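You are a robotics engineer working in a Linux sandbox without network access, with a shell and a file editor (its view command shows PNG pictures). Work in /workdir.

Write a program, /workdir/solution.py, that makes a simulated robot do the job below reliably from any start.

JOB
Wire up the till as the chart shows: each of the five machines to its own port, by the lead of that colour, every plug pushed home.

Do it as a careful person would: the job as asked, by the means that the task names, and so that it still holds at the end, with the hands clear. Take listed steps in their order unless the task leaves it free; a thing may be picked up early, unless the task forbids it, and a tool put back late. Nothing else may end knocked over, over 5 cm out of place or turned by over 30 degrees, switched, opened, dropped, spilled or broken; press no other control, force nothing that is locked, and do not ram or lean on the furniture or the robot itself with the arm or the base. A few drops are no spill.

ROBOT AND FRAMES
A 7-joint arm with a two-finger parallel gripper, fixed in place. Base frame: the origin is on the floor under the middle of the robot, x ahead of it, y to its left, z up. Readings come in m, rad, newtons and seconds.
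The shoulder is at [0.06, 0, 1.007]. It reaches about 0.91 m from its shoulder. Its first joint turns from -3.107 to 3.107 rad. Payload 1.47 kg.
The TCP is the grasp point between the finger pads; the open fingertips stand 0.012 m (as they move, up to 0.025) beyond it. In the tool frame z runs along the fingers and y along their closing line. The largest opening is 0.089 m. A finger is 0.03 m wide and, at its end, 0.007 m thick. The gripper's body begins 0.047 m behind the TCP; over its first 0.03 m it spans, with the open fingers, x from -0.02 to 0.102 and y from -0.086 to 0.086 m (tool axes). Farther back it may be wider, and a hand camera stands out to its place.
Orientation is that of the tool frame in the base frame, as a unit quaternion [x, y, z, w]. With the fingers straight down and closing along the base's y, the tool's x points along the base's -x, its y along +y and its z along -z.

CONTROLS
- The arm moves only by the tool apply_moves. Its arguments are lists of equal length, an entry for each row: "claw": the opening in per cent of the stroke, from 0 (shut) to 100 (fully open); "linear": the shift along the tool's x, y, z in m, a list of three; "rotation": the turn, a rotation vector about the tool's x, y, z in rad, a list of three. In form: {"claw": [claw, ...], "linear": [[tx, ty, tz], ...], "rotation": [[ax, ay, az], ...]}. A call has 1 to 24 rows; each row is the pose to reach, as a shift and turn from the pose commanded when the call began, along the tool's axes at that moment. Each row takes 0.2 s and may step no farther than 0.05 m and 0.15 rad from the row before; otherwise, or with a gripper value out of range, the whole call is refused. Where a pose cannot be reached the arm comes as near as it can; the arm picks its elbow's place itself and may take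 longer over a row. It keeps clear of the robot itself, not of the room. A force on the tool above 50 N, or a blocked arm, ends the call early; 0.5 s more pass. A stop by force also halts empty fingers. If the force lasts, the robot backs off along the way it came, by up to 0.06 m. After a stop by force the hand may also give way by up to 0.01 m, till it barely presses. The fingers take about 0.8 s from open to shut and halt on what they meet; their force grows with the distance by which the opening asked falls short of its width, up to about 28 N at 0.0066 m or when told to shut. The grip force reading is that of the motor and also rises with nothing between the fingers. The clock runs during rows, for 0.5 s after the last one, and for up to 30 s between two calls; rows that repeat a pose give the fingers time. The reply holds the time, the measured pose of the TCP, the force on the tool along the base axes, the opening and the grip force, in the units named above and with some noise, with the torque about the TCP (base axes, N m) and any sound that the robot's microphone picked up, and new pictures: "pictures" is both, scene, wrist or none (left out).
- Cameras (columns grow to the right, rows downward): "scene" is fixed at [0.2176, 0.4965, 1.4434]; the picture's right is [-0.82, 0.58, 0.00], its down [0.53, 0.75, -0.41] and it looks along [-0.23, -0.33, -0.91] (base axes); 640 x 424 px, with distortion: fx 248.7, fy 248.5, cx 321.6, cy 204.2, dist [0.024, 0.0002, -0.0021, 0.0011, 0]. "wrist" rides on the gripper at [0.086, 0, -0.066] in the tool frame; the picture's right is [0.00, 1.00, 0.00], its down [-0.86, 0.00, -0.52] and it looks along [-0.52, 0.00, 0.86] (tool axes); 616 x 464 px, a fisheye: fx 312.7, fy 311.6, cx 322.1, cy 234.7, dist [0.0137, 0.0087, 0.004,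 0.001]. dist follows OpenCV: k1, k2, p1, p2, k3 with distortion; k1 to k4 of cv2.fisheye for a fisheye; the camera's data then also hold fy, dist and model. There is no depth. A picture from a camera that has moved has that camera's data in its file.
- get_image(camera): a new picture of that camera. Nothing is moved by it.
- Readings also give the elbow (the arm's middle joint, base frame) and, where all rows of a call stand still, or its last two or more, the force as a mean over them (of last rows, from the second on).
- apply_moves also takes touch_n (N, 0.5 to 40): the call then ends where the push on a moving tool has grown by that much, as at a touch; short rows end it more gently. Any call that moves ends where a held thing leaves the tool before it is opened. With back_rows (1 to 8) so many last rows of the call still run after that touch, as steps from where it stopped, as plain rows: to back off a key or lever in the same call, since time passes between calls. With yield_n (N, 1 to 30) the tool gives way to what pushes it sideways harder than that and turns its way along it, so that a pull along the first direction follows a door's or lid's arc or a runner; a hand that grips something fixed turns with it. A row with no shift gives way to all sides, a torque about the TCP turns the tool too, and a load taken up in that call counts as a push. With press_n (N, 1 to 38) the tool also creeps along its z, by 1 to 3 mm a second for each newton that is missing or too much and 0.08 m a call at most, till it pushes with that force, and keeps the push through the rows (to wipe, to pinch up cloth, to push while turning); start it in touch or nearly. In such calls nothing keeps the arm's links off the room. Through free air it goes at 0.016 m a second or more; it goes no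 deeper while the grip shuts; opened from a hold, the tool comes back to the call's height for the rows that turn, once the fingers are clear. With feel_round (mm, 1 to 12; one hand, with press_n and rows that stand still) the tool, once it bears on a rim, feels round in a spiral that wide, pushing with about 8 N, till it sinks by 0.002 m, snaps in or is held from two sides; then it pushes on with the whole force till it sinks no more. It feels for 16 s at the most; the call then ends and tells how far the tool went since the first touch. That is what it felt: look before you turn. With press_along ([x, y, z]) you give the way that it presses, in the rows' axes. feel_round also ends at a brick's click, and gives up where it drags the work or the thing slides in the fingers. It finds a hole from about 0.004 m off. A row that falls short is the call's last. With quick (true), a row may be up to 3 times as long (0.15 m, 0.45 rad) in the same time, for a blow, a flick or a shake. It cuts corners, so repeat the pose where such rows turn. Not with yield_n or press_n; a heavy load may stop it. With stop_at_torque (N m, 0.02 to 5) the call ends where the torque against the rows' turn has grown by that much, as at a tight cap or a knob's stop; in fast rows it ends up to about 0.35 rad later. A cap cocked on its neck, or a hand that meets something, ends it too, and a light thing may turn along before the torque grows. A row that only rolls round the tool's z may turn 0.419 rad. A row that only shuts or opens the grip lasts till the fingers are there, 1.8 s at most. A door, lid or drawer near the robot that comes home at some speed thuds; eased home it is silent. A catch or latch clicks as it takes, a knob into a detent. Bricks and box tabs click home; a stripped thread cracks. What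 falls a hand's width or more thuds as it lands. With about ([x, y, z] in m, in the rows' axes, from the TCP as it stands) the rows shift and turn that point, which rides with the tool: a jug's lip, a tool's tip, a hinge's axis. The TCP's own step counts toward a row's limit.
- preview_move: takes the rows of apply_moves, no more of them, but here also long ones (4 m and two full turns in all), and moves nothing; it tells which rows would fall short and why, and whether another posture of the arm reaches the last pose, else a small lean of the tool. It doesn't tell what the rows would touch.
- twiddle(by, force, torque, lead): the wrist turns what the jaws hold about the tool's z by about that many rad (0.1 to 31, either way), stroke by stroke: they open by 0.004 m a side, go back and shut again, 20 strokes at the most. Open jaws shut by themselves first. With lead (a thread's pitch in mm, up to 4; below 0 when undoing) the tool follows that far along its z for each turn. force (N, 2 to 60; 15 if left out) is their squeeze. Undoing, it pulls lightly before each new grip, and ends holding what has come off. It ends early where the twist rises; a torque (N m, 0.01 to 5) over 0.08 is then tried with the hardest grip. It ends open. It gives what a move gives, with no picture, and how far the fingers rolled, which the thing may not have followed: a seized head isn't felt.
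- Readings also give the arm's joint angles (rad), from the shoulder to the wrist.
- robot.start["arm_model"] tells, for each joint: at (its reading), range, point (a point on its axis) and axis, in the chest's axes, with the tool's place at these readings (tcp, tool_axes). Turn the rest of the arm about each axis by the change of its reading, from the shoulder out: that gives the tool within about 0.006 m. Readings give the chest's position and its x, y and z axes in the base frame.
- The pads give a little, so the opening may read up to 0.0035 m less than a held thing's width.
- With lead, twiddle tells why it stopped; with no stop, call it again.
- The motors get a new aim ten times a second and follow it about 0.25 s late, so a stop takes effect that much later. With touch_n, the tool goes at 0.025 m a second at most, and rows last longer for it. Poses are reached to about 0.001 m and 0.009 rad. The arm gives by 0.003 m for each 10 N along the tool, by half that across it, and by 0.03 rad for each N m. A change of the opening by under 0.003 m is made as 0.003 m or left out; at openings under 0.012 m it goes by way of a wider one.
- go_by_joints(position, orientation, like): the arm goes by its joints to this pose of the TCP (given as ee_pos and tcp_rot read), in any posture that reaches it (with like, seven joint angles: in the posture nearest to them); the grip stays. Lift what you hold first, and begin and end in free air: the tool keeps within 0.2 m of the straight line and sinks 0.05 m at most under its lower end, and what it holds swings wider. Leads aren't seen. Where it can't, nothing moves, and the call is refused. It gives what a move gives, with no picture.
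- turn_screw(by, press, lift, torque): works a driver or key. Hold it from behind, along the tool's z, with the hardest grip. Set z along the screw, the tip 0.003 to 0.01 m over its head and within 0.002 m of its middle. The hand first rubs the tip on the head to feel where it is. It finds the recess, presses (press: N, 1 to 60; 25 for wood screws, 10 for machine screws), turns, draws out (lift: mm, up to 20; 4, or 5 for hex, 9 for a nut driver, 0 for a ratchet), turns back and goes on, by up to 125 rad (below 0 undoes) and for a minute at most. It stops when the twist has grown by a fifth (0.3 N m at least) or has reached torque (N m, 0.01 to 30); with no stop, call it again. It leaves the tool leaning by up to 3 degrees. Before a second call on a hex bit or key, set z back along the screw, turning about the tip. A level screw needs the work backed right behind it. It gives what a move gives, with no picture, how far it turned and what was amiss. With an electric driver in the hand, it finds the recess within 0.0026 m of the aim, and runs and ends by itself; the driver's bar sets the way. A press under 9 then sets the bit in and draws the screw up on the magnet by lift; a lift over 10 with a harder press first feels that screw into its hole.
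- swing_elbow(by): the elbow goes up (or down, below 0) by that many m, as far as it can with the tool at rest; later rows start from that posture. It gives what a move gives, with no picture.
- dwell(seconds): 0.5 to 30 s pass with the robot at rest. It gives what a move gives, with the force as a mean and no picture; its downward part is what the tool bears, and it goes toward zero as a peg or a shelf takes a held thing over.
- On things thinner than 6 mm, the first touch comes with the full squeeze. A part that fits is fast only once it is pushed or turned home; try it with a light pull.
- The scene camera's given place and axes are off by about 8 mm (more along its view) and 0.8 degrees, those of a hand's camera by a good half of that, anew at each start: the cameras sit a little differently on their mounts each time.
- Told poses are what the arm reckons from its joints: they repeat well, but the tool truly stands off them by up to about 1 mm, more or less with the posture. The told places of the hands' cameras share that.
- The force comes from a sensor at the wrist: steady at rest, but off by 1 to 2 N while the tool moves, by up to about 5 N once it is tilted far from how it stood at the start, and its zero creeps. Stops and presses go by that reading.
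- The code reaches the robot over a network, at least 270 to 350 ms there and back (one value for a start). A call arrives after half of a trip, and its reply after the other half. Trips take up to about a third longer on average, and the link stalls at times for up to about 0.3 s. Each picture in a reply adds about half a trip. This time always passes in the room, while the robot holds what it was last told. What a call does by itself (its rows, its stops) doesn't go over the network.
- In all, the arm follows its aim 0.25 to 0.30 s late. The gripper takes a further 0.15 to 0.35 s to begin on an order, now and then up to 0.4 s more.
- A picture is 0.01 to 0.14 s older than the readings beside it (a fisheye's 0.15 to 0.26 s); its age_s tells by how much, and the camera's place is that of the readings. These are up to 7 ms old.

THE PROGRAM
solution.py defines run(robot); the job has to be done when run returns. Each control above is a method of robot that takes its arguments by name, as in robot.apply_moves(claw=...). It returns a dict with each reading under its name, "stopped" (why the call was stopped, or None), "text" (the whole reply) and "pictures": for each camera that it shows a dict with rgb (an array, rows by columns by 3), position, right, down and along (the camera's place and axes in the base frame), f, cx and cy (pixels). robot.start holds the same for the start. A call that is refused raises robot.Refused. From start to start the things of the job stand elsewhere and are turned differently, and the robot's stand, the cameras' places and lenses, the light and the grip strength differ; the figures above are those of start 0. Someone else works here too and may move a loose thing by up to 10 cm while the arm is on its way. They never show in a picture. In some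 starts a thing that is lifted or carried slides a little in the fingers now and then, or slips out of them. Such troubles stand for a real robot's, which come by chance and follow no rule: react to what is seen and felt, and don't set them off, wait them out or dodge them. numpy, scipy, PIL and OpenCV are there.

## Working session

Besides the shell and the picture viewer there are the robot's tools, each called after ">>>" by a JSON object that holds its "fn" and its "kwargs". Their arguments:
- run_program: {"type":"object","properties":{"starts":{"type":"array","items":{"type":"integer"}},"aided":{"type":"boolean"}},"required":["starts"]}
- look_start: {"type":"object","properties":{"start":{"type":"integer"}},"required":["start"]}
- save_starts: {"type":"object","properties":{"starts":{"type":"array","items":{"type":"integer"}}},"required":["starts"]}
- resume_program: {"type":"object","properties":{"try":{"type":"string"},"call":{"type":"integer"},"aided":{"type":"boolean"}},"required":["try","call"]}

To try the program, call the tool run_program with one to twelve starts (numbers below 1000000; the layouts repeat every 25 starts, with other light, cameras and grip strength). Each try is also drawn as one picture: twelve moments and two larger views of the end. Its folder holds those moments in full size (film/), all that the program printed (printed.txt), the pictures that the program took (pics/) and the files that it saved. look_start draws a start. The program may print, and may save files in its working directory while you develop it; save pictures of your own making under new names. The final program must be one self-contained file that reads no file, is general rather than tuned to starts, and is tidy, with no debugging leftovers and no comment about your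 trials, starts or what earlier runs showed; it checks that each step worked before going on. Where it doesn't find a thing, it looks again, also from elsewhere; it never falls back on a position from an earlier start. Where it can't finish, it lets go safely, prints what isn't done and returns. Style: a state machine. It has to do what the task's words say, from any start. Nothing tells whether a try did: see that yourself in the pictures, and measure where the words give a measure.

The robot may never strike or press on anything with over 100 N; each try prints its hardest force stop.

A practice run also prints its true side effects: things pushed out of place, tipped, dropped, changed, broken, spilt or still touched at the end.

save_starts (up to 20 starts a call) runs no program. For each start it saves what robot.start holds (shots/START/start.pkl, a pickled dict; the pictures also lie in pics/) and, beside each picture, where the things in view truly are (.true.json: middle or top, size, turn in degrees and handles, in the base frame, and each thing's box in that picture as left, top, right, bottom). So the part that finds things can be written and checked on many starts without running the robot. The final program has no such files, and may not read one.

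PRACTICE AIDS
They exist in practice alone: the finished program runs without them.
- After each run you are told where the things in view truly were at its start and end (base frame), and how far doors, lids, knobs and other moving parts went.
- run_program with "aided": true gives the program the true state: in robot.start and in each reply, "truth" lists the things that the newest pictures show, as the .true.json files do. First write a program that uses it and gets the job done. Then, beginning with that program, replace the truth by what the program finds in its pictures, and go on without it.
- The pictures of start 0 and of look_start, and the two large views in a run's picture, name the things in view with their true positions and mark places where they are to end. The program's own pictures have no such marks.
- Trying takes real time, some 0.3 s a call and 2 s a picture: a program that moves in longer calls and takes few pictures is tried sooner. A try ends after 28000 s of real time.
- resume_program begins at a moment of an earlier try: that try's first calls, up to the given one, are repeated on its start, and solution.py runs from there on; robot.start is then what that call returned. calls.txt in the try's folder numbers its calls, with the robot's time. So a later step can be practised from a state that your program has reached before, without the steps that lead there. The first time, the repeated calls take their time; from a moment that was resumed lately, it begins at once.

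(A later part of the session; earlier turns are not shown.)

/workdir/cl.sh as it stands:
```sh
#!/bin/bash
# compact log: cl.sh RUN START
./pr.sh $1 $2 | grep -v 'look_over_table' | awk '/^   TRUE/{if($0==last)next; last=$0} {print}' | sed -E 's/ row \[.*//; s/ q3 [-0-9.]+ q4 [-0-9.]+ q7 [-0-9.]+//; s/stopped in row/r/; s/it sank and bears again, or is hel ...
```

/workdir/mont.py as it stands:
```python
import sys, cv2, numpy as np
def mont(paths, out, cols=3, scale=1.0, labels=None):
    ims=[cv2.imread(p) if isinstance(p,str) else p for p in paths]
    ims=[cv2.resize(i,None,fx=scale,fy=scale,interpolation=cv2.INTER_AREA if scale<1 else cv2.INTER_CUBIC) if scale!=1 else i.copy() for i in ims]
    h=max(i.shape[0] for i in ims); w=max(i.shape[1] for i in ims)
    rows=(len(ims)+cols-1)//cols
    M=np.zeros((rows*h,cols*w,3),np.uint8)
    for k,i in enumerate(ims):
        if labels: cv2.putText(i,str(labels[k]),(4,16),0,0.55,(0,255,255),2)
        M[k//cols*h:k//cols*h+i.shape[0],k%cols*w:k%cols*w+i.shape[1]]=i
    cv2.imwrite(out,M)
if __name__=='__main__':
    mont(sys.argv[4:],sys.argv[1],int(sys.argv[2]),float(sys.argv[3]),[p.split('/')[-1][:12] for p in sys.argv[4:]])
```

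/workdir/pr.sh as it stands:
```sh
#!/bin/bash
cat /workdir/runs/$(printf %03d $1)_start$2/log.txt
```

```bash
cd /workdir && sed -n 1,420p job.py
```

```text
# ---------------------------------------------------------------- the job

LOOKOUT = np.array([0.0, 0.22, 0.30, 2.6, -0.1, 0.0])
CALIBRATION_POSES = np.array([(0.2, 0.11, 0.15, 2.4, -0.3, 0.0), (-0.2, 0.11, 0.15, 2.0, -0.3, 0.0), (0.18, 0.16, 0.14, 0.0, 0.5, -0.3),
                              (0.05, 0.11, 0.14, -2.0, -0.3, 0.0), (-0.1, 0.11, 0.18, -2.0, 0.3, 0.3)])
SURVEY_POSES = [pose_placing(CAMERA, np.array([s, 0.07, 0.31]), 0.0, 0.18) for s in (0.19, -0.19)]
CLOSE_POSES = [pose_placing(CAMERA, np.array([s, 0.055, 0.22]), 0.0, 0.25) for s in (0.25, 0.0, -0.25)]
CARRY_HEIGHT = 0.064
LOW_GRIP, HIGH_GRIP = 0.0012, 0.0042    # the fingertips over the table; the high grip clears a cable that lies there
MOST_LEAN = 0.55
# Where the plug is offered to its socket, in turn.
OFFERS = 0.001 * np.array([(0, 0, 1), (0, 0, -1.5), (0, 0, 3.5), (2.5, 0, 1), (-2.5, 0, 1), (0, 0, -4), (0, 0, 6)])
LIGHT_PUSH, LAST_PUSH = 10, 18
# The firm pushes: newtons, and how much higher the hand is held. Going up and down rocks a tilted plug straight.
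FIRM_PUSHES = [(18, 0.0005), (20, 0.003), (22, -0.001), (26, 0.002), (29, 0.004)]
HOME_GAP = 0.003
TRIES_IN_A_ROW, MOST_TRIES = 7, 28
Pinch = namedtuple("Pinch", "pose opening behind")


def held_point(lean):
    """Where a plug's middle is to lie in the leaning hand: the fingers hold it low and leave its front free."""
    R = tool_axes(0.0, lean, 0.0)
    toe, heel = R @ [FINGER_WIDTH / 2, 0, FINGER_TIP], R @ [-FINGER_WIDTH / 2, 0, FINGER_TIP]
    return R.T @ [0.0, toe[1] + 0.010, heel[2] + PLUG_HEIGHT / 2 - LOW_GRIP]


def at_height(place, height):
    return np.r_[place[:2], height]


class Job:
    """The state machine: each state is a method that gives the next state."""

    def __init__(self, robot):
        self.robot, self.arm = robot, Arm(robot)
        self.tries = Counter()
        self.port_views = []      # the views to which the row is fitted
        self.scene = None         # the latest survey
        self.filled = set()       # the ports that a plug may be in
        self.port = None          # the port in hand
        self.plug = None          # the loose plug that is meant for it
        self.table = None         # the map round that plug
        self.lean = None          # how far the hand leans to hold that plug
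        self.held = None          # where that plug's middle lies in the hand
        self.steps = []           # what has been done about the port in hand
        self.checked = False      # whether all plugs have had their last push

    def attempt(self, what, most):
        self.tries[what] += 1
        return self.tries[what] <= most

    @property
    def lead(self):
        return LEADS[self.port.colour]

    @property
    def anchor(self):
        """Where the lead leaves the port of its other end."""
        return port_place(partner(self.port)) + OUT * 0.05

    @property
    def opening(self):
        return self.lead.width + 0.010

    def holds(self, width):
        return self.arm.claw == 0 and -0.002 < self.arm.reply["grip_width"] - width < 0.0012

    def holds_plug(self):
        return self.holds(self.lead.width)

    def last_steps(self, *steps):
        return tuple(self.steps[-len(steps):]) == steps

    def pose_holding(self, place, yaw, roll=0.0):
        return pose_placing(self.held, place, yaw, self.lean, roll)

    def pose_in_air(self, place, yaw):
        return self.pose_holding(at_height(place, CARRY_HEIGHT), yaw)

    def pose_in_port(self, gap):
        return self.pose_holding(port_place(self.port) + OUT * (PLUG_LENGTH / 2 + gap), 0.0)

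    def plug_is_crowded(self):
        return self.table.crowded(self.plug.colour, self.plug.place, self.plug.yaw, 0.044, self.lead.width)

    def pick_pose(self, lean, grip=LOW_GRIP):
        plug = self.plug
        pose = pose_placing(held_point(lean), plug.place, self.arm.unwound(plug.yaw, plug.place), lean + plug.pitch)
        return raised(pose, 0.0, grip)

    def distance_wanted(self):
        """How far from the machines the plug has to lie for the hand to take it, wherever that is along the row."""
        points = hand_points(self.pick_pose(self.port.lean), self.opening)
        return self.plug.place[1] - points[points[:, 2] < 0.14, 1].min() + 0.015

    # Getting the bearings.

    def find_row(self):
        """Looks for the coloured ports from high up: where the first picture shows them, then all round."""
        arm = self.arm
        first = spot_row(View(self.robot.start, BASE, arm.mount))
        around = [Row(0.6 * np.cos(yaw), 0.6 * np.sin(yaw), USUAL_TABLE_HEIGHT, yaw) for yaw in (0.8, 0.0, -0.8, -1.6, 1.6)]
        for arm.row in [row for row in [first[0], *around] if row]:
            try:
                arm.jump(shifted(LOOKOUT, OUT * 0.02 * self.tries["fit"]))
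            except self.robot.Refused:
                continue
            view = arm.look()
            view.place(BASE, arm.mount)
            arm.row, score = max(spot_row(view), first, key=lambda found: found[1])
            if score > 4.5:
                return self.fit_row
        return self.finish

    def fit_row(self):
        """Fits the row's place and the camera's mount to close views of the ports."""
        arm = self.arm
        for pose in CALIBRATION_POSES:
            arm.move(shifted(pose, OUT * 0.02 * self.tries["fit"]))
            self.port_views.append(arm.look())
        fit = calibrate(self.port_views, arm.row, arm.mount, 0.01, (0.02, 0.006, 0.003))
        if not fit:
            arm.move(shifted(arm.pose, UP * 0.12))
            return self.find_row if self.attempt("fit", 2) else self.finish
        arm.row, arm.mount = fit
        self.look_over_table()
        return self.feel_table

    def feel_table(self):
        """Touches a bare spot of the table to learn its height."""
        arm = self.arm
        spot = self.scene.table.free_spot(np.array([0.1 * self.tries["feel"], 0.15]))
        pose = pose_placing(np.array([0, 0, FINGER_TIP]), spot, 0.0)
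        arm.aim_fingers(0.0)
        arm.move(shifted(pose, UP * 0.1), shifted(pose, UP * 0.02))
        touched = not arm.move(shifted(pose, -UP * 0.005), step=0.002, touch_n=2)
        rise = arm.pose[2] - pose[2] + 0.0004
        arm.move(shifted(pose, UP * 0.1))
        if touched and abs(rise) < 0.0025:
            row = Row(*(arm.row.origin + UP * rise), arm.row.yaw)
            arm.row, arm.mount = calibrate(self.port_views, row, arm.mount, 1e-5, (0.003,)) or (row, arm.mount)
        elif self.attempt("feel", 2):
            self.look_over_table()
            return self.feel_table
        return self.survey

    # Deciding what to do next.

    def look_over_table(self):
        arm = self.arm
        near, far = sorted(SURVEY_POSES, key=lambda pose: abs(pose[0] - arm.pose[0]))
        arm.aim_fingers(STROKE)
        arm.move(near)
        first = arm.look()
        arm.jump(far)
        self.scene = Scene([first, arm.look()], self.filled)

    def survey(self):
        self.look_over_table()
        return self.choose

    def look_closer(self):
        arm, views = self.arm, list(self.scene.views)
        for pose in sorted(CLOSE_POSES, key=lambda pose: abs(pose[0] - arm.pose[0])):
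            arm.move(pose)
            views.append(arm.look())
        self.scene = Scene(views, self.filled)
        return self.choose

    def open_ports(self):
        return [port for port in PORTS if not self.scene or self.scene.gaps.get(port, np.inf) > HOME_GAP]

    def choose(self):
        """Finishes a lead that is begun, else takes the one nearest to the machines; the machine's end comes first."""
        scene, looked_closer = self.scene, len(self.scene.views) > len(SURVEY_POSES)

        def rank(port):
            out = np.mean([plug.place[1] for plug in scene.loose[port.colour]] or 1.0)
            return self.tries[port] // TRIES_IN_A_ROW, port != self.port, scene.free_ends(port.colour), out

        ports = [port for port in self.open_ports() if self.tries[port] < MOST_TRIES]
        waiting = [partner(port) for port in ports if port.machine != "till" and self.tries[port] < MOST_TRIES / 2]
        port = min((port for port in ports if port not in waiting), key=rank, default=None)
        if not looked_closer and (not port or port in self.filled or len(scene.loose[port.colour]) < scene.free_ends(port.colour)):
            return self.look_closer
        if not port:
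            return self.finish if self.checked else self.check
        self.tries[port] += 1
        self.checked = False
        if port != self.port:
            self.port, self.steps = port, []
        if port in scene.gaps:
            return self.regrip
        self.filled.discard(port)
        if not scene.loose[port.colour]:
            return self.put_off
        self.plug = max(scene.loose[port.colour], key=lambda plug: plug.place[0] * (port.s - partner(port).s))
        return self.inspect

    def put_off(self):
        """Leaves this port till the other leads have had their turn."""
        self.tries[self.port] += -self.tries[self.port] % TRIES_IN_A_ROW
        return self.survey

    def inspect(self):
        """Looks at the plug from close by."""
        arm, colour = self.arm, self.port.colour
        for _ in range(3):
            expected, above = self.plug, shifted(self.pick_pose(self.port.lean), UP * 0.1)
            above[1] = max(above[1], 0.10)
            arm.move(above)
            self.table = self.scene.map_of(arm.look())
            plugs = [plug for plug in self.table.plugs(colour) if distance(plug.place, expected.place) < 0.12]
            if not plugs:
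                return self.survey
            plug = self.plug = max(plugs, key=lambda plug: plug.score - 4 * distance(plug.place, expected.place))
            if distance(plug.place, expected.place) < 0.02 and abs(wrap(plug.yaw - expected.yaw)) < 0.4:
                break
        # A second view, from one side, shows whether the cable holds the plug tilted.
        aside = min((shifted(above, heading(plug.yaw + np.pi / 2) * side) for side in (0.11, -0.11)),
                    key=lambda pose: distance(pose, np.array([0.0, 0.2])) + 10 * max(0.10 - pose[1], 0.0))
        arm.move(aside)
        self.plug = fit_plug([self.table, self.scene.map_of(arm.look())], colour, plug.place, 4,
                             plug.yaw + np.arange(-0.12, 0.13, 0.03), np.arange(-0.48, 0.25, 0.06), (0.0, 0.003))
        self.table.fill_in(self.scene.table)
        return self.judge_room

    def judge_room(self):
        """Decides whether the hand can take the plug where it lies, or how to make room first."""
        plug, pinch = self.plug, self.pinch()
        leans = [lean for lean in np.arange(self.port.lean, MOST_LEAN + 0.01, 0.14)
                 if clearance(self.pick_pose(lean), self.opening, self.scene.obstacles()) > 0.003]
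        if not leans:
            can_rake = self.rake_pose() is not None and not self.last_steps("rake", "rake", "rake")
            if can_rake and (not pinch or pinch.behind > 0.07 or self.last_steps("tug", "tug")):
                return self.rake
            return self.tug if pinch else self.put_off
        self.lean = leans[0]
        # A high grip gets past a cable beside the plug, but in a hand that leans far it is too weak.
        beside_plug = any(0.01 < distance(plug.place, other.place) < 0.042 for plugs in self.scene.loose.values() for other in plugs)
        hemmed_in = self.plug_is_crowded() and (beside_plug or self.table.hidden(plug) or self.lean > 0.25)
        if pinch and (self.last_steps("fumble") or hemmed_in and not self.last_steps("tug", "tug")):
            return self.tug
        return self.put_off if self.last_steps("fumble", "fumble") else self.pick

    # Making room round a plug.

    def rake_pose(self):
        """A pose with the shut fingers between the cable and the machines, or None."""
        obstacles = self.scene.obstacles()
        for place, yaw in self.table.cable(self.plug)[3:14]:
            side, edge = np.copysign(1.0, np.sin(yaw)), np.array([place[0], max(place[1] - 0.010, 0.017), 0.0015])
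            for roll in np.arange(0.0, 0.8, 0.05) if place[1] - edge[1] > 0.003 and abs(np.sin(yaw)) > 0.6 else []:
                pose = pose_placing(np.array([0, -side * FINGER_THICKNESS, FINGER_TIP]), edge, side * np.pi / 2, 0.0, -side * roll)
                way = [shifted(pose, -tool_axes(*pose[3:])[:, 2] * back) for back in (0.0, 0.03)]
                if min(clearance(step, 0.0, obstacles) for step in way) > 0.002:
                    return pose
        return None

    def rake(self):
        """Sweeps the cable, and the plug with it, away from the machines."""
        arm, pose = self.arm, self.rake_pose()
        back = -tool_axes(*pose[3:])[:, 2]
        self.steps.append("rake")
        arm.aim_fingers(0.0)
        arm.move(shifted(pose, back * 0.1 + OUT * 0.02), shifted(pose, back * 0.03))
        arm.move(pose, step=0.004, touch_n=3)
        arm.move(shifted(arm.pose, OUT * (max(self.distance_wanted() - self.plug.place[1], 0.02) + 0.012)), step=0.005, touch_n=4)
        arm.move(shifted(arm.pose, UP * 0.12))
        return self.survey

    def pinch(self):
        """Where the fingers have room to take the lead, as near to the plug as may be; or None."""
        plug, lead, obstacles = self.plug, self.lead, self.scene.obstacles()
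        spots = [(place, yaw, 0.003, PLUG_LENGTH / 2 + n * CABLE_STEP) for n, (place, yaw) in enumerate(self.table.cable(plug)[3:], 4)]
        if not self.last_steps("fumble") and not self.table.hidden(plug):
            nose = (PLUG_LENGTH + FINGER_WIDTH) / 2 + 0.002
            spots.insert(6, (plug.place + heading(plug.yaw) * nose, plug.yaw, lead.socket[0] - 0.002, -nose))
            spots.insert(0, (plug.place, plug.yaw, lead.width, 0.0))
        for place, yaw, width, behind in spots:
            if behind < lead.length - 0.15 and not self.table.crowded(plug.colour, place, yaw, FINGER_WIDTH + 0.004, width):
                pose = pose_placing(np.array([0, 0, FINGER_TIP]), at_height(place, 0.0006), self.arm.unwound(yaw, place))
                if clearance(pose, width + 0.010, obstacles) > 0.003:
                    return Pinch(pose, width + 0.010, behind)
        return None

    def tug(self):
        """Pinches the lead and moves the plug to where it has room. Drawing the cable back first frees a covered plug."""
        arm, plug, (pose, opening, behind) = self.arm, self.plug, self.pinch()
        draw = -heading(pose[3]) * 0.04 * (behind > 0)
        self.steps.append("tug")

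        def leaves_slack(shift):
            spans = [distance(pose[:3] + move, self.anchor) for move in (shift, 0.0)]
            return partner(self.port) not in self.scene.gaps or spans[0] <= max(spans[1], self.lead.length - behind - 0.10)

        spot = self.table.free_spot(plug.place + draw, plug.colour, leaves_slack(GRID - plug.place) & (GRID[..., 1] > self.distance_wanted()))
        draw = draw * leaves_slack(draw)
        arm.aim_fingers(opening)
        arm.move(shifted(pose, UP * 0.1), shifted(pose, UP * 0.025))
        arm.move(pose, step=0.004, touch_n=3)
        arm.set_fingers(0.0)
        if arm.reply["grip_width"] > 0.001:
            end = shifted(pose, at_height(spot - plug.place, 0.0))
            way = [shifted(pose, draw + UP * 0.003), shifted(pose, draw + UP * 0.025), shifted(end, UP * 0.025)]
            arm.move(*[step for step in way if clearance(step, opening, self.scene.obstacles()) > 0.002] or [pose], touch_n=4)
            arm.move(shifted(arm.pose, -UP * (arm.pose[2] - pose[2] - 0.002)), step=0.004, touch_n=3)
        arm.set_fingers(opening)
        arm.move(shifted(arm.pose, UP * 0.1))
        return self.survey

    # Taking a plug to its port.

    def pick(self):
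        arm, pose = self.arm, self.pick_pose(self.lean, HIGH_GRIP if self.plug_is_crowded() else LOW_GRIP)
        arm.aim_fingers(self.opening)
        arm.move(shifted(pose, UP * 0.1), shifted(pose, UP * 0.025))
        arm.move(pose, step=0.004, touch_n=3)
        if arm.pose[2] < self.pick_pose(self.lean)[2] + 0.005 and distance(arm.pose, pose) < 0.003:
            arm.set_fingers(0.0)
            if self.holds_plug() or self.holds(PLUG_HEIGHT):
                p, R = arm.tool
                self.held = R.T @ (self.plug.place - p) * [1, 0, 1]
                self.steps.append("pick")
                return self.carry if self.holds_plug() else self.lay_down
            arm.set_fingers(self.opening)
        self.steps.append("fumble")
        arm.move(shifted(pose, UP * 0.1))
        return self.survey

    def carry(self):
        arm, port, place = self.arm, self.port, self.plug.place
        start, yaw = arm.pose, arm.pose[3]
        clear = OUT * max(0.065 - place[1], 0.0)
        way = [shifted(start, clear + UP * 0.015), self.pose_in_air(place + clear, yaw)]
        others = [plug.place for plug in self.scene.loose[port.colour] if distance(plug.place, place) > 0.12]
        if others and port.machine != "till":
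            # Drawing the lead out first leaves its other end lying before its port, not behind other leads.
            span = np.sqrt(self.lead.length ** 2 - (CARRY_HEIGHT - PLUG_HEIGHT / 2) ** 2 - (0.22 - max(others[0][1], 0.12)) ** 2)
            place = np.array([np.clip(partner(port).s + np.copysign(span, port.s), -0.44, 0.40), 0.22, 0.0])
            yaw = arm.unwound(yaw_of(place - others[0]), place)
            way.append(self.pose_in_air(place, yaw))
        before = shifted(self.pose_in_port(self.lead.nose + 0.008), OFFERS[0])
        way += [self.pose_in_air(np.array([(place[0] + port.s) / 2, max(0.1, place[1] / 2 + 0.02)]), 0.3 * yaw),
                shifted(before, UP * (CARRY_HEIGHT - PORT_HEIGHT))]
        if arm.move(*way, touch_n=6) and arm.move(before, step=0.004, touch_n=5) and self.holds_plug():
            return self.find_socket
        return self.lay_down

    def find_socket(self):
        """Offers the plug to the socket till it slides in under a light push."""
        arm = self.arm
        self.filled.add(self.port)
        for offer in OFFERS:
            arm.move(shifted(self.pose_in_port(self.lead.nose + 0.005), offer), step=0.004, touch_n=12)
            arm.move(shifted(self.pose_in_port(0.0), offer), step=0.002, touch_n=3)
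            if not self.holds_plug():
                break
            mouth = arm.pose
            if arm.push(LIGHT_PUSH, mouth):
                return self.let_go
            if mouth[1] - arm.pose[1] > 0.0015:
                return self.push_home
            arm.move(shifted(arm.pose, OUT * 0.012), step=0.004, touch_n=12)
        return self.lay_down

    def push_home(self):
        """Pushes harder till the plug snaps in."""
        arm, line = self.arm, self.arm.pose
        line[2] = max(line[2], self.pose_in_port(0.0)[2] + OFFERS[0, 2])
        for newtons, rise in FIRM_PUSHES:
            if arm.push(newtons, shifted(line, UP * rise)):
                return self.let_go
            if not self.holds_plug():
                break
        return self.draw_out

    def grip_in_port(self):
        """Takes hold of the plug that sits in the port, and tells whether that worked."""
        arm = self.arm
        self.lean, self.held = self.port.lean, held_point(self.port.lean)
        pose = self.pose_in_port(max(self.scene.gaps[self.port], 0.0))
        arm.aim_fingers(self.lead.width + 0.008)
        arm.move(shifted(pose, UP * 0.08 + OUT * 0.05), shifted(pose, UP * 0.025))
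        if arm.move(pose, step=0.004, touch_n=3):
            arm.set_fingers(0.0)
        return self.holds_plug()

    def regrip(self):
        """Pushes again at a plug that stands out of its port."""
        return self.push_home if self.grip_in_port() else self.let_go

    def draw_out(self):
        """Takes a plug that didn't snap out of its port, to begin afresh."""
        self.arm.move(self.pose_in_port(self.lead.nose + 0.012), step=0.004, touch_n=25)
        return self.lay_down

    def let_go(self):
        arm = self.arm
        arm.set_fingers(self.lead.width + 0.008)
        arm.move(shifted(arm.pose, UP * 0.02 + OUT * 0.004), shifted(arm.pose, UP * 0.06 + OUT * 0.03))
        return self.survey

    def lay_down(self):
        """Lays a held plug on a free spot, with its lead drawn out behind it. One that lay on its side is rolled over."""
        arm, rolls = self.arm, []
        if self.holds(PLUG_HEIGHT) and not self.holds_plug():
            self.tries["roll"] += 1
            rolls = [0.9, -0.9] if self.tries["roll"] % 2 else [-0.9, 0.9]
        if arm.reply["grip_width"] > 0.001:
            here, slack = arm.pose, self.lead.length - distance(GRID, self.anchor)
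            spot = self.scene.table.free_spot(here, self.port.colour, (slack > 0.09) & (slack < 0.16))
            yaw = arm.unwound(yaw_of(spot - self.anchor), spot)
            poses = [raised(self.pose_holding(at_height(spot, PLUG_HEIGHT / 2), yaw, roll), self.opening, 0.002) for roll in rolls + [0.0]]
            pose = next((pose for pose in poses if clearance(pose, self.opening, self.scene.obstacles()) > 0.005), poses[-1])
            if arm.move(self.pose_in_air(here[:3] + OUT * 0.02, here[3]), self.pose_in_air(spot, yaw), touch_n=6):
                arm.move(shifted(pose, UP * 0.03))
```

```bash
cd /workdir && sed -n 421,900p job.py
```

```text
            arm.move(shifted(arm.pose, UP * (pose[2] - arm.pose[2])), step=0.004, touch_n=3)
        arm.set_fingers(self.opening)
        arm.move(shifted(arm.pose, -tool_axes(*arm.pose[3:])[:, 2] * 0.03 + UP * 0.01), shifted(arm.pose, UP * 0.09 + OUT * 0.02))
        return self.survey

    # Ending.

    def check(self):
        """Gives every plug one more push, since a pull at its cable may have drawn it out by less than the pictures show."""
        for self.port in [port for port in PORTS if port not in self.open_ports()]:
            if self.grip_in_port():
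                self.arm.push(LAST_PUSH, shifted(self.arm.pose, UP * 0.001))
            self.let_go()
        self.checked = True
        return self.survey

    def recover(self):
        """Goes on after a call that the robot refused."""
        if not self.scene or not self.attempt("refusal", 8):
            return self.finish
        return self.lay_down if self.port and self.holds_plug() else self.survey

    def finish(self):
        for port in self.open_ports():
            print(f"Not done: the {port.colour} lead is not home in the {port.machine}.")
        if not self.open_ports():
            print("All five machines are wired to the till.")


def run(robot):
    job = Job(robot)
    state = job.find_row
    while state:
        try:
            state = state()
        except robot.Refused:
            state = job.recover
```

```bash
cd /workdir && cat ins.py && python ins.py 16 21 22 2 | cut -c1-260
```

```text
import sys,re
# one line per pick: estimate, truth, in-hand error, offers, pushes
run=int(sys.argv[1])
for st in sys.argv[2:]:
    true='';out=None
    def flush():
        global out
        if out: print(st,out)
        out=None
    for l in open(f'runs/{run:03d}_start{st}/log.txt'):
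        if l.startswith('   TRUE') and out is None: true=l
        m=re.match(r"===== (\w+) \('([\w ]+)', '(\w+)'\) (\S+\((-?\d+),(-?\d+).*)",l)
        if m and m[1] in('pick','regrip'):
            flush(); c=m[3][:3]; T=re.findall(c+r'\((-?\d+),(-?\d+),([^)]*)\)',true)
            T=sorted(T,key=lambda t:abs(int(t[0])-int(m[5]))+abs(int(t[1])-int(m[6])))[:1]
            out=f"{m[2][:4]}/{c} "+(f"{m[4][3:]} T({','.join(T[0]) if T else ''})" if m[1]=='pick' else 'REGRIP')
        elif m and m[1] in('inspect','rake','tug','look_closer','check','put_off'): flush()
        elif m and m[1]=='lay_down' and out: out+=' LAY'
        elif out:
            if 'INHAND' in l: out+=' IH'+l.split('err')[1].strip().replace(', ',',').replace(' tilt ','t').replace(' yaw ','y')
            elif 'set_fingers/pick' in l: out+=' '+re.search(r' (w[\d.]+)',l)[1]
            elif 'rel [' in l:
                r=re.search(r'rel \[(.*)\]',l)[1].split(', '); n=re.search(r'press_n=(\d+)',l)
                if n: out+=f' {n[1]}:{r[1]}/{r[2]}'
                elif 'touch_n=3' in l: out+=f' |{r[0]},{r[2]}>{r[1]}'
            elif 'heard' in l: out+=' '+l.split('heard:')[1].strip().upper()
            elif 'SEEN' in l: flush()
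    flush()
21 disp/gre (-254,148,-93|0.91) T(-255,148,6,-95) w21.3 IH[-0.5,0.4,0.4]t97y-1 |-0.5,0.9>10.0 10:6.1/-1.0 18:0.3/-0.2 SNAP
21 till/gre (-34,85,71|0.85) T(-35,87,6,71) w21.3 IH[-0.5,1.0,1.3]t92y-0 |-0.2,-1.0>8.8 10:4.2/-0.9 18:-1.3/-0.3 SNAP
21 prin/blu (106,213,114|0.86) T(108,215,7,113 t85) w15.9 IH[-0.7,-2.0,2.1]t85y1 |-0.3,0.7>11.0 10:7.6/0.4 18:7.0/0.6 20:6.4/1.0 22:6.1/1.0 26:5.4/0.9 29:4.1/1.8 LAY
21 prin/blu REGRIP 18:4.7/0.5 20:4.3/0.9 22:4.1/0.8 26:3.4/0.9 29:2.9/1.2 LAY
21 prin/blu REGRIP 18:4.4/0.7 20:4.1/0.9 22:3.8/0.9 26:3.6/1.1 29:3.1/1.3 LAY
21 prin/blu REGRIP 18:3.4/0.5 20:3.1/0.8 22:2.9/0.7 26:2.2/1.0 29:1.7/1.2 LAY
21 till/blu (9,137,-68|0.88) T(5,136,6,-70) w15.9 IH[-0.7,-2.6,-0.7]t83y-1 |-0.0,1.4>13.9 10:13.6/1.6 |-0.0,-1.9>14.6 10:14.7/-2.8 |-0.0,3.8>12.8 10:9.0/3.4 18:7.8/2.6 20:7.1/3.0 22:7.1/2.9 26:6.6/3.3 29:6.1/3.6 LAY
21 till/blu REGRIP 18:-0.7/0.7 SNAP
21 scan/red (233,193,138|0.87) T(231,193,6,137) w18.4 IH[-0.7,0.2,0.8]t97y-0 |0.1,0.5>8.9 10:5.8/-1.7 18:-0.7/-0.6 SNAP
21 till/red (-14,141,-89|0.94) T(-15,141,6,-90) w18.1 IH[-0.4,-0.5,0.2]t82y-0 |0.6,2.3>9.9 10:7.1/2.4 18:5.6/2.4 20:5.1/2.7 22:4.9/2.6 26:4.4/2.9 29:3.2/2.9 LAY
21 batt/bla (-388,252,-98|0.89) T(-387,252,6,-99) w11.9 IH[0.3,1.3,-0.0]t97y-0 |-0.3,0.8>9.3 10:5.7/-2.0 18:4.0/-1.5 20:-0.6/-0.7 SNAP
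21 till/bla (18,183,83|0.91) T(18,184,6,84) w11.9 IH[-0.3,0.3,0.7]t83y-0 |-0.3,2.3>8.8 10:6.6/2.6 18:5.0/2.9 20:4.6/3.1 22:4.4/3.1 26:3.7/2.9 29:3.2/3.2 LAY
21 prin/blu REGRIP 18:-0.8/0.8 SNAP
21 card/yel (-127,242,-86|0.90) T(-128,243,6,-86) w18.1 IH[-0.7,0.4,0.0]t82y-0 |0.3,1.3>9.2 10:8.5/1.6 |0.4,-1.5>9.6 10:9.5/-2.2 |-0.3,3.1>9.5 10:6.8/3.5 18:5.4/3.6 20:4.9/3.9 22:4.6/3.8 26:4.4/3.9 29:3.8/4.2 LAY
21 card/yel (-175,27,3|0.91) T(-175,28,6,2) w18.1 IH[-0.6,1.6,0.1]t90y-0 |0.0,0.3>7.6 10:5.0/0.2 18:-0.4/0.4 SNAP
21 till/red REGRIP 18:0.0/1.1 SNAP
21 till/yel (33,258,93|0.89) T(33,259,6,92) w18.1 IH[-0.1,0.1,0.1]t98y-0 |-0.0,0.6>10.3 10:9.9/-0.8 |-0.3,-3.2>10.3 10:7.1/-3.2 18:5.1/-2.6 20:0.4/-1.6 SNAP
22 prin/blu (200,89,93|0.88) T(203,89,6,95) w16.0 IH[-0.1,-2.2,0.2]t90y0 |0.4,0.2>11.1 10:5.7/0.5 18:0.4/0.6 SNAP
22 till/blu (26,59,-20|0.87) T(25,57,6,-20) w16.0 IH[0.3,-1.6,-1.8]t89y0 |0.2,2.0>11.8 10:6.1/2.1 18:0.7/2.1 SNAP
22 disp/gre (-182,87,-80|0.94) T(-180,88,6,-79) w21.3 IH[0.1,1.0,-0.2]t90y0 |-0.1,0.4>8.7 10:3.9/0.9 18:-1.1/0.9 SNAP
22 till/gre (13,125,66|0.91) T(13,126,6,67) w21.3 IH[0.3,-0.0,-0.2]t98y0 |-0.3,0.8>9.3 10:8.8/-0.6 |0.3,-2.4>9.4 10:6.2/-2.0 18:4.4/-1.5 20:0.1/-0.8 SNAP
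22 batt/bla (-251,166,-88|0.90) T(-250,166,6,-88) w12.2 IH[0.1,0.4,-0.2]t90y0 |0.1,0.2>8.7 10:4.6/0.6 18:-0.4/0.9 SNAP
22 till/bla (9,178,88|0.85) T(9,178,6,88) w12.2 IH[0.2,0.9,0.3]t91y0 |0.3,0.1>9.4 10:4.4/0.5 18:-0.8/0.7 SNAP
22 scan/red (271,184,98|0.83) T(271,184,6,97) w17.9 IH[0.3,0.5,-0.5]t98y0 |0.4,1.0>9.1 10:5.9/-1.4 18:3.7/-0.7 20:-0.9/1.5 SNAP
22 till/red (-17,140,-76|0.91) T(-16,140,6,-76) w17.9 IH[0.3,1.4,-0.4]t90y0 |0.4,0.1>8.0 10:4.0/0.1 18:-0.8/0.4 SNAP
22 card/yel (-235,226,-95|0.90) T(-235,225,6,-94) w17.9 IH[0.5,-0.1,0.1]t97y0 |0.3,1.3>9.9 10:9.3/-0.5 |0.1,-2.6>9.5 10:6.6/-2.4 18:4.2/-1.9 20:-0.2/-1.0 SNAP
22 till/yel (39,208,69|0.91) T(40,208,6,70) w17.9 IH[-0.2,-0.4,-1.1]t86y0 |0.6,2.2>10.5 10:7.6/2.5 18:1.4/2.3 SNAP
2 prin/blu (309,86,91|0.89) T(312,87,6,93) w16.1 IH[-0.2,-2.9,-0.4]t100y0 |0.2,1.5>14.1 10:13.7/-0.5 |0.3,-3.5>12.1 10:10.0/-3.0 18:7.1/-1.5 20:6.6/-1.0 22:6.2/-0.6 26:0.5/3.9 29:-1.7/4.8 SNAP
2 till/blu (36,56,-65|0.77) T(33,56,8,-47) w12.1 LAY
2 till/blu (130,206,123|0.72) T(133,210,8,148) w12.1 LAY
2 till/blu (143,202,120|0.71) T(146,206,8,123) w12.1 LAY
2 till/blu (128,205,125|0.71) T(131,208,8,153) w12.1 LAY
2 till/blu (143,202,120|0.72) T(147,206,8,124) w12.1 LAY
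2 till/blu (129,206,123|0.73) T(132,210,8,156) w12.1 LAY
2 till/blu (143,201,123|0.71) T(147,205,8,126) w12.1 LAY
2 disp/gre (-220,90,-84|0.90) T(-220,90,6,-83) w20.9 IH[-0.4,0.0,0.2]t98y0 |0.0,0.3>9.7 10:7.5/-2.3 18:3.8/-1.4 20:-0.7/0.2 SNAP
2 till/gre (-12,126,68|0.91) T(-12,126,6,69) w21.1 IH[0.3,0.9,0.4]t98y0 |0.2,0.7>8.7 10:8.2/-0.6 |-0.2,-3.1>8.1 10:5.8/-2.8 18:3.7/-2.2 20:-1.0/-1.2 SNAP
2 scan/red (359,146,88|0.85) T(358,146,6,88) w18.0 IH[-0.0,1.0,-0.2]t97y0 |0.5,0.4>8.9 10:8.7/0.4 |0.5,-2.7>7.6 10:5.9/-2.4 18:5.6/-1.9 20:2.9/-0.9 22:-1.5/1.3 SNAP
2 till/red (-21,160,-89|0.90) T(-21,161,6,-89) w18.0 IH[0.1,-0.5,0.0]t90y0 |-0.3,0.5>9.4 10:5.9/0.4 18:0.6/0.8 SNAP
2 batt/bla (-390,220,-89|0.90) T(-390,221,6,-89) w12.1 IH[0.3,0.2,-1.9]t90y0 |0.5,1.7>9.9 10:5.7/1.7 18:0.2/1.8 SNAP
2 till/bla (10,223,91|0.90) T(11,223,6,92) w12.1 IH[-0.0,-0.9,0.2]t81y0 |-0.4,1.0>10.3 10:10.0/1.3 |0.3,-2.6>10.8 10:10.3/-3.4 |0.3,3.2>10.6 10:7.7/3.5 18:6.5/3.7 20:6.1/4.0 22:6.1/4.0 26:5.6/3.9 29:5.2/4.2 LAY
2 till/bla REGRIP 18:-0.7/1.0 SNAP
2 card/yel (-135,267,-116|0.90) T(-135,268,6,-115) w18.0 IH[0.0,-0.3,-1.5]t90y0 |-0.4,2.0>10.7 10:6.4/2.2 18:1.0/2.3 SNAP
2 till/yel (-34,141,39|0.90) T(-33,142,6,41) w18.0 IH[0.2,-0.8,2.7]t90y0 |0.3,1.8>9.9 10:5.4/-1.4 18:0.3/-1.1 SNAP
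2 till/blu (30,155,-178|0.72 h8 t83) T(31,158,11,171 t85) w12.1 LAY
2 till/blu (29,111,-16|0.84) T(29,108,6,166) w16.1 IH[-0.1,-3.0,0.3]t90y-180 |0.1,0.0>12.2 10:6.5/0.0 18:0.6/0.4 SNAP
```

```bash
cd /workdir && ls runs | tail -14; ls runs/016_start21; cat runs/016_start21/printed.txt | head -30; cat show.py
```

```text
014_start5
015_start15
016_start0
016_start1
016_start14
016_start15
016_start17
016_start2
016_start21
016_start22
016_start24
016_start5
016_start6
016_start7
calls.txt
film
film.png
log.pkl
log.txt
pics
printed.txt
solution.py
All five machines are wired to the till.
| disp/gre pick | till/gre pick | prin/blu tug tug pick draw_out lay_down look_closer regrip draw_out lay_down look_closer regrip draw_out lay_down look_closer regrip draw_out lay_down | till/blu pick draw_out lay_down look_closer regrip | scan/red tug tug pick | till/red pick draw_out lay_down | batt/bla pick | till/bla pick draw_out lay_down look_closer regrip look_closer | card/yel pick draw_out lay_down look_closer pick look_closer regrip look_closer | till/yel pick look_closer check look_closer finish t=1296
import sys,glob,pickle,numpy as np,cv2
from mont import mont
def load(run,st):
    L=pickle.load(open(f'runs/{int(run):03d}_start{st}/log.pkl','rb'))
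    return L
def dec(l):
    return dict(l,pictures={k:dict(v,rgb=cv2.imdecode(v['rgb'],1)) for k,v in l['pictures'].items()})
if __name__=='__main__':
    L=load(sys.argv[1],sys.argv[2])['log']; ids=[]
    for a in sys.argv[5:]:
        if '-' in a[1:]: x,y=a.split('-'); ids+=range(int(x),int(y)+1)
        else: ids.append(int(a))
    mont([np.ascontiguousarray(dec(L[i])['pictures']['wrist']['rgb'][...,::-1]) for i in ids],'v/a.png',int(sys.argv[3]),float(sys.argv[4]),[f"{i} {L[i]['tag']}" for i in ids])
```

```bash
cd /workdir && ./cl.sh 16 21 | grep -n -A24 "===== find_socket ('till', 'red')" | cut -c1-220; echo; ./cl.sh 16 21 | grep -n -A26 "===== find_socket ('card" | cut -c1-220 | head -60
```

```text
477:===== find_socket ('card reader','yellow') yel(-127,242,-86|0.90)
478-#400 pic96 
479-   TRUE red(86,19,39,0) yel(30,253,6,87) yel(-165,33,39,0 t82) bla(-87,26,6,10)
480-   INHAND err [-0.7,0.4,0.0] tilt 82 yaw -0
481-#401 find_socket t923 [-165.6,36.5,64.1] [-0.01,0.12,0] F [-0.4,0.4,1.1] w18.1 touch_n=12  rel [-0.6,14.1,1.1]
482-#402 find_socket t925 [-164.7,31.7,64.3] [0,0.12,0] F [-0.6,0.7,1.4] w18.1 touch_n=3 STOP r 5: touch rel [0.3,9.2,1.3]
483-#403 push/find_socket t927 [-165.1,31.0,64.6] [0,0.11,0] F [0.5,9.6,5.4] w18.1 press_n=10  rel [-0.1,8.5,1.6]
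484-#404 find_socket t929 [-165.2,39.1,63.5] [0,0.12,0] F [-0.6,0.2,0.9] w18.1 touch_n=12  rel [-0.2,16.7,0.5]
485-#405 find_socket t930 [-164.7,36.8,61.7] [0,0.12,0] F [-0.9,0.4,0.8] w18.1 touch_n=12  rel [0.3,14.3,-1.3]
486-#406 find_socket t932 [-164.6,32.1,61.5] [0.0,0.12,0.0] F [-0.8,1.1,1.1] w18.1 touch_n=3 STOP r 5: touch rel [0.4,9.6,-1.5]
487-#407 push/find_socket t935 [-165.2,31.9,60.8] [0.0,0.11,0.0] F [0.1,9.1,2.9] w18.1 press_n=10  rel [-0.2,9.5,-2.2]
488-#408 find_socket t936 [-164.8,39.4,61.3] [0.0,0.12,0.0] F [-0.6,0.1,0.7] w18.1 touch_n=12  rel [0.2,16.9,-1.7]
489-#409 find_socket t938 [-164.6,36.5,67.1] [0.0,0.12,0.0] F [-1.0,0.6,0.9] w18.1 touch_n=12  rel [0.4,14.0,4.1]
490-#410 find_socket t940 [-165.3,31.9,66.1] [0.0,0.12,0.0] F [-1.1,0.8,1.0] w18.1 touch_n=3 STOP r 4: touch rel [-0.3,9.5,3.1]
491-#411 push/find_socket t942 [-165.8,29.2,66.5] [0.0,0.11,0.0] F [0.1,8.8,4.8] w18.1 press_n=10  rel [-0.8,6.8,3.5]
492-===== push_home ('card reader','yellow') yel(-127,242,-86|0.90)
493-#412 push/push_home t945 [-166.1,27.8,66.6] [0.0,0.1,0.0] F [1.0,17.6,6.7] w18.1 press_n=18  rel [-1.1,5.4,3.6]
494-#413 push/push_home t947 [-166.0,27.3,66.9] [0,0.09,0.0] F [0.9,19.7,5.3] w18.1 press_n=20  rel [-1.0,4.9,3.9]
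495-#414 push/push_home t950 [-166.1,27.1,66.8] [0,0.09,0.0] F [1.0,22.3,7.6] w18.1 press_n=22  rel [-1.1,4.6,3.8]
496-#415 push/push_home t952 [-165.9,26.8,66.9] [0,0.08,0.0] F [1.0,25.8,6.7] w18.1 press_n=26  rel [-0.9,4.4,3.9]
497-#416 push/push_home t954 [-165.9,26.3,67.2] [0,0.07,0.0] F [1.0,28.4,4.6] w18.1 press_n=29  rel [-0.9,3.8,4.2]
498-===== draw_out ('card reader','yellow') yel(-127,242,-86|0.90)
499-#417 draw_out t957 [-165.6,28.9,64.5] [0,0.16,0] F [-3.6,-2.6,-6.2] w18.1 touch_n=25  
500-===== lay_down ('card reader','yellow') yel(-127,242,-86|0.90)
501-#418 lay_down t958 [-165.6,30.9,65.3] [0,0.16,0] F [-0.6,4.7,2.1] w18.1 touch_n=6 STOP r 1: touch 
502-#419 lay_down t959 [-165.6,31.0,65.2] [0,0.16,0] F [-0.2,5.0,2.5] w18.1 touch_n=3 STOP r 2: touch 
503-#420 set_fingers/lay_down t962 [-165.4,31.3,65.3] [0,0.15,0] F [-0.6,0.8,1.1] w28.1   
--
528:===== find_socket ('card reader','yellow') yel(-175,27,3|0.91)
529-#442 pic104 
530-   TRUE red(86,19,39,0) yel(33,257,6,86) yel(-166,33,39,0) bla(-87,26,6,10)
531-   INHAND err [-0.6,1.6,0.1] tilt 90 yaw -0
532-#443 find_socket t1021 [-164.4,36.1,64.0] [0.0,0.12,-0.01] F [-0.5,0.4,0.7] w18.1 touch_n=12  rel [0.6,13.9,1.1]
533-#444 find_socket t1023 [-165.0,29.7,63.2] [0.0,0.11,0] F [-0.6,1.4,-0.6] w18.1 touch_n=3 STOP r 6: touch rel [0.0,7.6,0.3]
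534-#445 push/find_socket t1026 [-165.4,27.1,63.1] [0,0.11,0.0] F [-0.3,8.2,1.9] w18.1 press_n=10  rel [-0.4,5.0,0.2]
535-===== push_home ('card reader','yellow') yel(-175,27,3|0.91)
536-#446 push/push_home t1028 [-165.8,21.7,63.3] [0,0.1,0.01] F [0.4,15.4,3.4] w18.1 press_n=18  rel [-0.8,-0.4,0.4]
537-       heard: snap
538-===== let_go ('card reader','yellow') yel(-175,27,3|0.91)
539-#447 set_fingers/let_go t1031 [-165.7,21.8,63.3] [0,0.1,0.01] F [-0.7,0.5,0.8] w25.9   
540-#448 let_go t1033 [-164.1,44.3,124.9] [0.0,0.12,0.0] F [-0.5,0.2,1.1] w25.9   
541-   TRUE red(86,19,39,0) yel(33,259,6,92) bla(-87,26,6,10)
542-   SEEN yel(33,258,93|0.91) GAPS till/blu:-0.3 till/bla:8.0 card/yel:1.2 batt/bla:0.1 disp/gre:1.3 scan/red:1.1 till/red:3.1 prin/blu:0.0 till/gre:1.1
543-===== look_closer ('card reader','yellow') yel(-175,27,3|0.91)
544-#453 look_closer t1040 [249.9,122.6,134.5] [0,0.25,0.0] F [-0.7,0.1,1.0] w88.8   
545-#454 pic107 look_closer
546-#455 look_closer t1044 [-0.2,121.1,134.9] [0.0,0.25,0.0] F [-0.6,0.4,1.2] w88.8   
547-#456 pic108 look_closer
548-#457 look_closer t1047 [-250.5,121.7,133.9] [0,0.25,0] F [-0.7,0.4,1.0] w88.8   
549-#458 pic109 look_closer
550-   SEEN yel(33,258,93|0.92) GAPS till/blu:0.2 till/bla:-3.5 card/yel:1.0 batt/bla:0.3 disp/gre:1.4 scan/red:0.7 till/red:3.3 prin/blu:-0.5 till/gre:0.5
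551-===== regrip ('till','red') yel(-175,27,3|0.91)
552-#459 grip_in_port/regrip t1052 [86.8,28.9,86.4] [0.0,0.2,0.0] F [-0.4,0.3,1.0] w25.9   
553-#460 grip_in_port/regrip t1054 [85.8,27.5,61.4] [0.0,0.2,-0.01] F [-0.6,0.5,1.0] w25.9 touch_n=3  
554-#461 set_fingers/grip_in_port/regrip t1057 [85.7,27.7,61.4] [0.0,0.2,-0.01] F [-0.8,0.6,1.1] w18.1   
```

```bash
cd /workdir && ./cl.sh 16 2 | grep -n -A60 "===== pick ('till', 'blue')" | cut -c1-200 | head -70
```

```text
(no output)
```

```bash
cd /workdir && ./pr.sh 16 21 | grep -A22 "===== find_socket ('battery', 'black')" | cut -c1-240; echo;  ./pr.sh 16 2 | grep -A42 "===== find_socket ('printer', 'blue')" | cut -c1-240
```

```text
===== find_socket ('battery', 'black') bla(-388,252,-98|0.89)
#330 pic78 
   TRUE red(86,19,39,0) yel(232,264,6,92) yel(-128,243,6,-86) bla(19,184,6,83) bla(-348,34,39,0 t97)
   INHAND err [0.3, 1.3, -0.0] tilt 97 yaw -0
#331 find_socket t757 [-348.1, 40.4, 62.4] [0.01, 0.3, 0.0] F [-0.4, 0.0, 0.8] w11.9 q3 0.5 q4 1.7 q7 -0.4 touch_n=12  rel [-0.1, 14.3, 0.2]
#332 find_socket t759 [-348.3, 35.4, 63.0] [0.01, 0.3, -0.0] F [-0.1, 0.7, 0.2] w11.9 q3 0.5 q4 1.7 q7 -0.4 touch_n=3 STOP stopped in row 6: touch rel [-0.3, 9.3, 0.8]
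#333 push/find_socket t761 [-348.7, 31.8, 60.2] [-0.0, 0.28, 0.0] F [0.0, 7.1, -0.1] w11.9 q3 0.5 q4 1.7 q7 -0.4 press_n=10  rel [-0.7, 5.7, -2.0]
===== push_home ('battery', 'black') bla(-388,252,-98|0.89)
#334 push/push_home t764 [-348.8, 30.1, 60.7] [-0.0, 0.27, 0.01] F [2.2, 16.9, 0.1] w11.9 q3 0.5 q4 1.6 q7 -0.4 press_n=18  rel [-0.8, 4.0, -1.5]
#335 push/push_home t766 [-348.8, 25.5, 61.5] [-0.0, 0.25, 0.01] F [1.3, 16.7, -5.6] w11.9 q3 0.5 q4 1.6 q7 -0.4 press_n=20  rel [-0.8, -0.6, -0.7]
       heard: snap
===== let_go ('battery', 'black') bla(-388,252,-98|0.89)
#336 set_fingers/let_go t769 [-348.8, 25.5, 61.6] [-0.0, 0.25, 0.01] F [-0.3, 0.2, 0.5] w20.0 q3 0.5 q4 1.6 q7 -0.4   
#337 let_go t770 [-347.0, 45.0, 130.6] [-0.0, 0.3, 0.0] F [-0.6, 0.0, 0.5] w20.0 q3 0.6 q4 1.7 q7 -0.5   
#338 look_over_table/survey t773 [-189.9, 142.2, 230.0] [-0.0, 0.18, -0.0] F [-0.5, -0.1, 0.6] w88.8 q3 0.8 q4 2.2 q7 -0.5   
#339 pic79 look_over_table/survey
   TRUE red(86,19,39,0) yel(232,264,6,92) yel(-128,243,6,-86) bla(18,184,6,84)
#340 jump/look_over_table/survey t776 [190.3, 142.7, 229.5] [0.0, 0.17, -0.0] F [-0.5, -0.1, 0.5] w88.8 q3 0.2 q4 2.1 q7 0.5   
#341 pic80 look_over_table/survey
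   TRUE red(86,19,39,0) yel(232,264,6,92) yel(-128,243,6,-86) bla(18,184,6,84)
   SEEN yel(232,262,93|0.94) yel(-126,243,-84|0.90) bla(17,182,84|0.89) GAPS till/blu:-1.0 batt/bla:0.4 disp/gre:1.1 scan/red:0.5 till/red:2.2 prin/blu:2.3 till/gre:0.9 row [0.4699 0.4219 0.7397] 
===== inspect ('till', 'black') bla(17,182,84|0.89)
#342 inspect t781 [9.2, 181.9, 126.8] [1.48, 0.12, -0.01] F [-0.2, -0.1, 0.9] w88.8 q3 -0.1 q4 2.4 q7 -1.6   

===== find_socket ('printer', 'blue') blu(309,86,91|0.89)
#46 pic16 
   TRUE red(-64,162,6,-91) red(360,146,6,88) blu(41,59,8,-57) blu(190,33,38,0 t100) yel(198,187,6,102) yel(-135,268,6,-114) gre(183,129,6,96) gre(-220,90,6,-83) bla(65,223,6,87) bla(-390,221,6,-89)
   INHAND err [-0.2, -2.9, -0.4] tilt 100 yaw 0
#47 find_socket t110 [189.5, 46.3, 62.9] [-0.0, 0.38, 0.0] F [0.0, 0.0, 0.3] w16.1 q3 -0.3 q4 1.6 q7 0.6 touch_n=12  rel [-0.5, 18.2, 0.9]
#48 find_socket t112 [190.2, 42.2, 63.5] [-0.0, 0.38, 0.0] F [0.2, 1.1, -0.3] w16.1 q3 -0.3 q4 1.6 q7 0.6 touch_n=3 STOP stopped in row 5: touch rel [0.2, 14.1, 1.5]
#49 push/find_socket t114 [191.2, 41.7, 61.5] [0.0, 0.38, -0.0] F [-0.7, 8.9, 1.1] w16.1 q3 -0.3 q4 1.6 q7 0.6 press_n=10  rel [1.2, 13.7, -0.5]
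#50 find_socket t116 [189.5, 49.0, 63.3] [0.0, 0.38, 0.0] F [-0.1, 0.1, 0.1] w16.1 q3 -0.3 q4 1.6 q7 0.6 touch_n=12  rel [-0.5, 20.9, 1.3]
#51 find_socket t117 [190.6, 46.2, 60.9] [-0.0, 0.38, -0.0] F [-0.1, -0.1, 0.5] w16.1 q3 -0.3 q4 1.6 q7 0.6 touch_n=12  rel [0.6, 18.2, -1.1]
#52 find_socket t119 [190.3, 40.1, 58.5] [0.0, 0.38, -0.0] F [0.2, 0.4, -1.1] w16.1 q3 -0.3 q4 1.6 q7 0.6 touch_n=3 STOP stopped in row 6: touch rel [0.3, 12.1, -3.5]
#53 push/find_socket t122 [190.5, 38.0, 59.0] [0.0, 0.37, -0.0] F [-2.0, 9.3, 0.8] w16.1 q3 -0.3 q4 1.5 q7 0.6 press_n=10  rel [0.5, 10.0, -3.0]
===== push_home ('printer', 'blue') blu(309,86,91|0.89)
#54 push/push_home t124 [190.6, 35.2, 60.5] [0.0, 0.35, -0.01] F [-3.3, 16.1, -0.2] w16.1 q3 -0.3 q4 1.5 q7 0.6 press_n=18  rel [0.6, 7.1, -1.5]
#55 push/push_home t126 [190.7, 34.7, 61.0] [0.0, 0.34, -0.01] F [-3.3, 18.6, -3.8] w16.1 q3 -0.3 q4 1.5 q7 0.6 press_n=20  rel [0.7, 6.6, -1.0]
#56 push/push_home t129 [190.5, 34.2, 61.4] [0.0, 0.34, -0.01] F [-4.2, 21.6, -3.5] w16.1 q3 -0.3 q4 1.5 q7 0.6 press_n=22  rel [0.5, 6.2, -0.6]
#57 push/push_home t131 [191.0, 28.5, 65.9] [0.0, 0.34, -0.01] F [-4.3, 23.6, -2.8] w16.1 q3 -0.3 q4 1.5 q7 0.6 press_n=26  rel [1.0, 0.5, 3.9]
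#58 push/push_home t134 [191.1, 26.3, 66.8] [0.0, 0.33, -0.01] F [-4.8, 28.2, -1.9] w16.1 q3 -0.3 q4 1.4 q7 0.6 press_n=29  rel [1.1, -1.7, 4.8]
       heard: snap
===== let_go ('printer', 'blue') blu(309,86,91|0.89)
#59 set_fingers/let_go t137 [191.0, 26.5, 66.6] [0.0, 0.33, -0.01] F [-0.3, 0.9, -0.1] w24.0 q3 -0.3 q4 1.4 q7 0.6   
#60 let_go t138 [187.9, 43.2, 135.0] [0.0, 0.38, -0.0] F [-0.1, -0.1, 0.3] w24.0 q3 -0.3 q4 1.6 q7 0.6   
#61 look_over_table/survey t140 [190.2, 143.2, 230.3] [0.0, 0.18, -0.0] F [-0.3, 0.3, 0.2] w88.9 q3 -0.3 q4 1.6 q7 0.6   
#62 pic17 look_over_table/survey
   TRUE red(-64,162,6,-91) red(360,146,6,88) blu(33,56,8,-47) yel(198,187,6,102) yel(-135,268,6,-114) gre(183,129,6,96) gre(-220,90,6,-83) bla(65,223,6,87) bla(-390,221,6,-89)
#63 jump/look_over_table/survey t143 [-190.2, 143.3, 229.4] [-0.0, 0.18, 0.0] F [0.1, 0.0, 0.2] w88.9 q3 -0.2 q4 2.1 q7 -0.1   
#64 pic18 look_over_table/survey
   TRUE red(-64,162,6,-91) red(360,146,6,88) blu(33,56,8,-47) yel(198,187,6,102) yel(-135,268,6,-114) gre(183,129,6,96) gre(-220,90,6,-83) bla(65,223,6,87) bla(-390,221,6,-89)
   SEEN red(-62,163,-91|0.91) red(360,146,88|0.92) blu(33,56,-66|0.71) yel(199,186,103|0.94) yel(-135,268,-114|0.93) gre(-220,90,-84|0.95) gre(184,129,95|0.84) bla(-389,220,-89|0.90) bla(64,222,86|0.84) GAPS prin/blu:-0.7 row [0.3997 0.562 
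===== inspect ('till', 'blue') blu(33,56,-66|0.71)
#65 inspect t147 [40.4, 100.0, 127.0] [-1.16, 0.13, -0.0] F [-0.1, 0.2, 0.4] w88.9 q3 -0.0 q4 1.8 q7 1.6   
#66 pic19 inspect
   TRUE red(-64,162,6,-91) red(360,146,6,88) blu(33,56,8,-47) yel(198,187,6,102) yel(-135,268,6,-114) gre(183,129,6,96) gre(-220,90,6,-83) bla(65,223,6,87) bla(-390,221,6,-89)
#67 inspect t150 [-5.7, 200.2, 128.0] [-1.17, 0.12, 0.0] F [-0.1, 0.1, 0.3] w88.9 q3 -0.0 q4 2.2 q7 1.7   
#68 pic20 inspect
   TRUE red(-64,162,6,-91) red(360,146,6,88) blu(33,56,8,-47) yel(198,187,6,102) yel(-135,268,6,-114) gre(183,129,6,96) gre(-220,90,6,-83) bla(65,223,6,87) bla(-390,221,6,-89)
===== pick ('till', 'blue') blu(36,56,-65|0.77)
#69 pick t153 [50.8, 62.9, 55.1] [-1.14, 0.53, -0.0] F [-0.0, 0.3, 0.1] w26.4 q3 -0.1 q4 1.6 q7 2.0   
#70 pick t156 [51.1, 62.6, 30.7] [-1.14, 0.54, 0.0] F [-0.1, 0.2, 0.2] w26.4 q3 -0.1 q4 1.6 q7 2.0 touch_n=3  
#71 set_fingers/pick t158 [51.2, 62.7, 30.8] [-1.14, 0.54, 0.0] F [-0.1, 0.2, 0.2] w12.1 q3 -0.1 q4 1.6 q7 2.0   
===== lay_down ('till', 'blue') blu(36,56,-65|0.77)
#72 lay_down t165 [92.6, 144.8, 90.8] [1.0, 0.4, 0.0] F [-0.1, 0.3, 0.0] w12.1 q3 0.9 q4 2.2 q7 -0.4 touch_n=6  
#73 lay_down t171 [128.2, 212.1, 90.5] [3.5, 0.4, 0.0] F [-0.2, -0.1, -0.3] w12.1 q3 1.2 q4 1.5 q7 -2.5 touch_n=6  
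#74 lay_down t173 [147.0, 219.7, 65.8] [3.51, 0.4, 0.9] F [0.2, 0.1, 0.0] w12.1 q3 0.7 q4 0.9 q7 -2.2   
```

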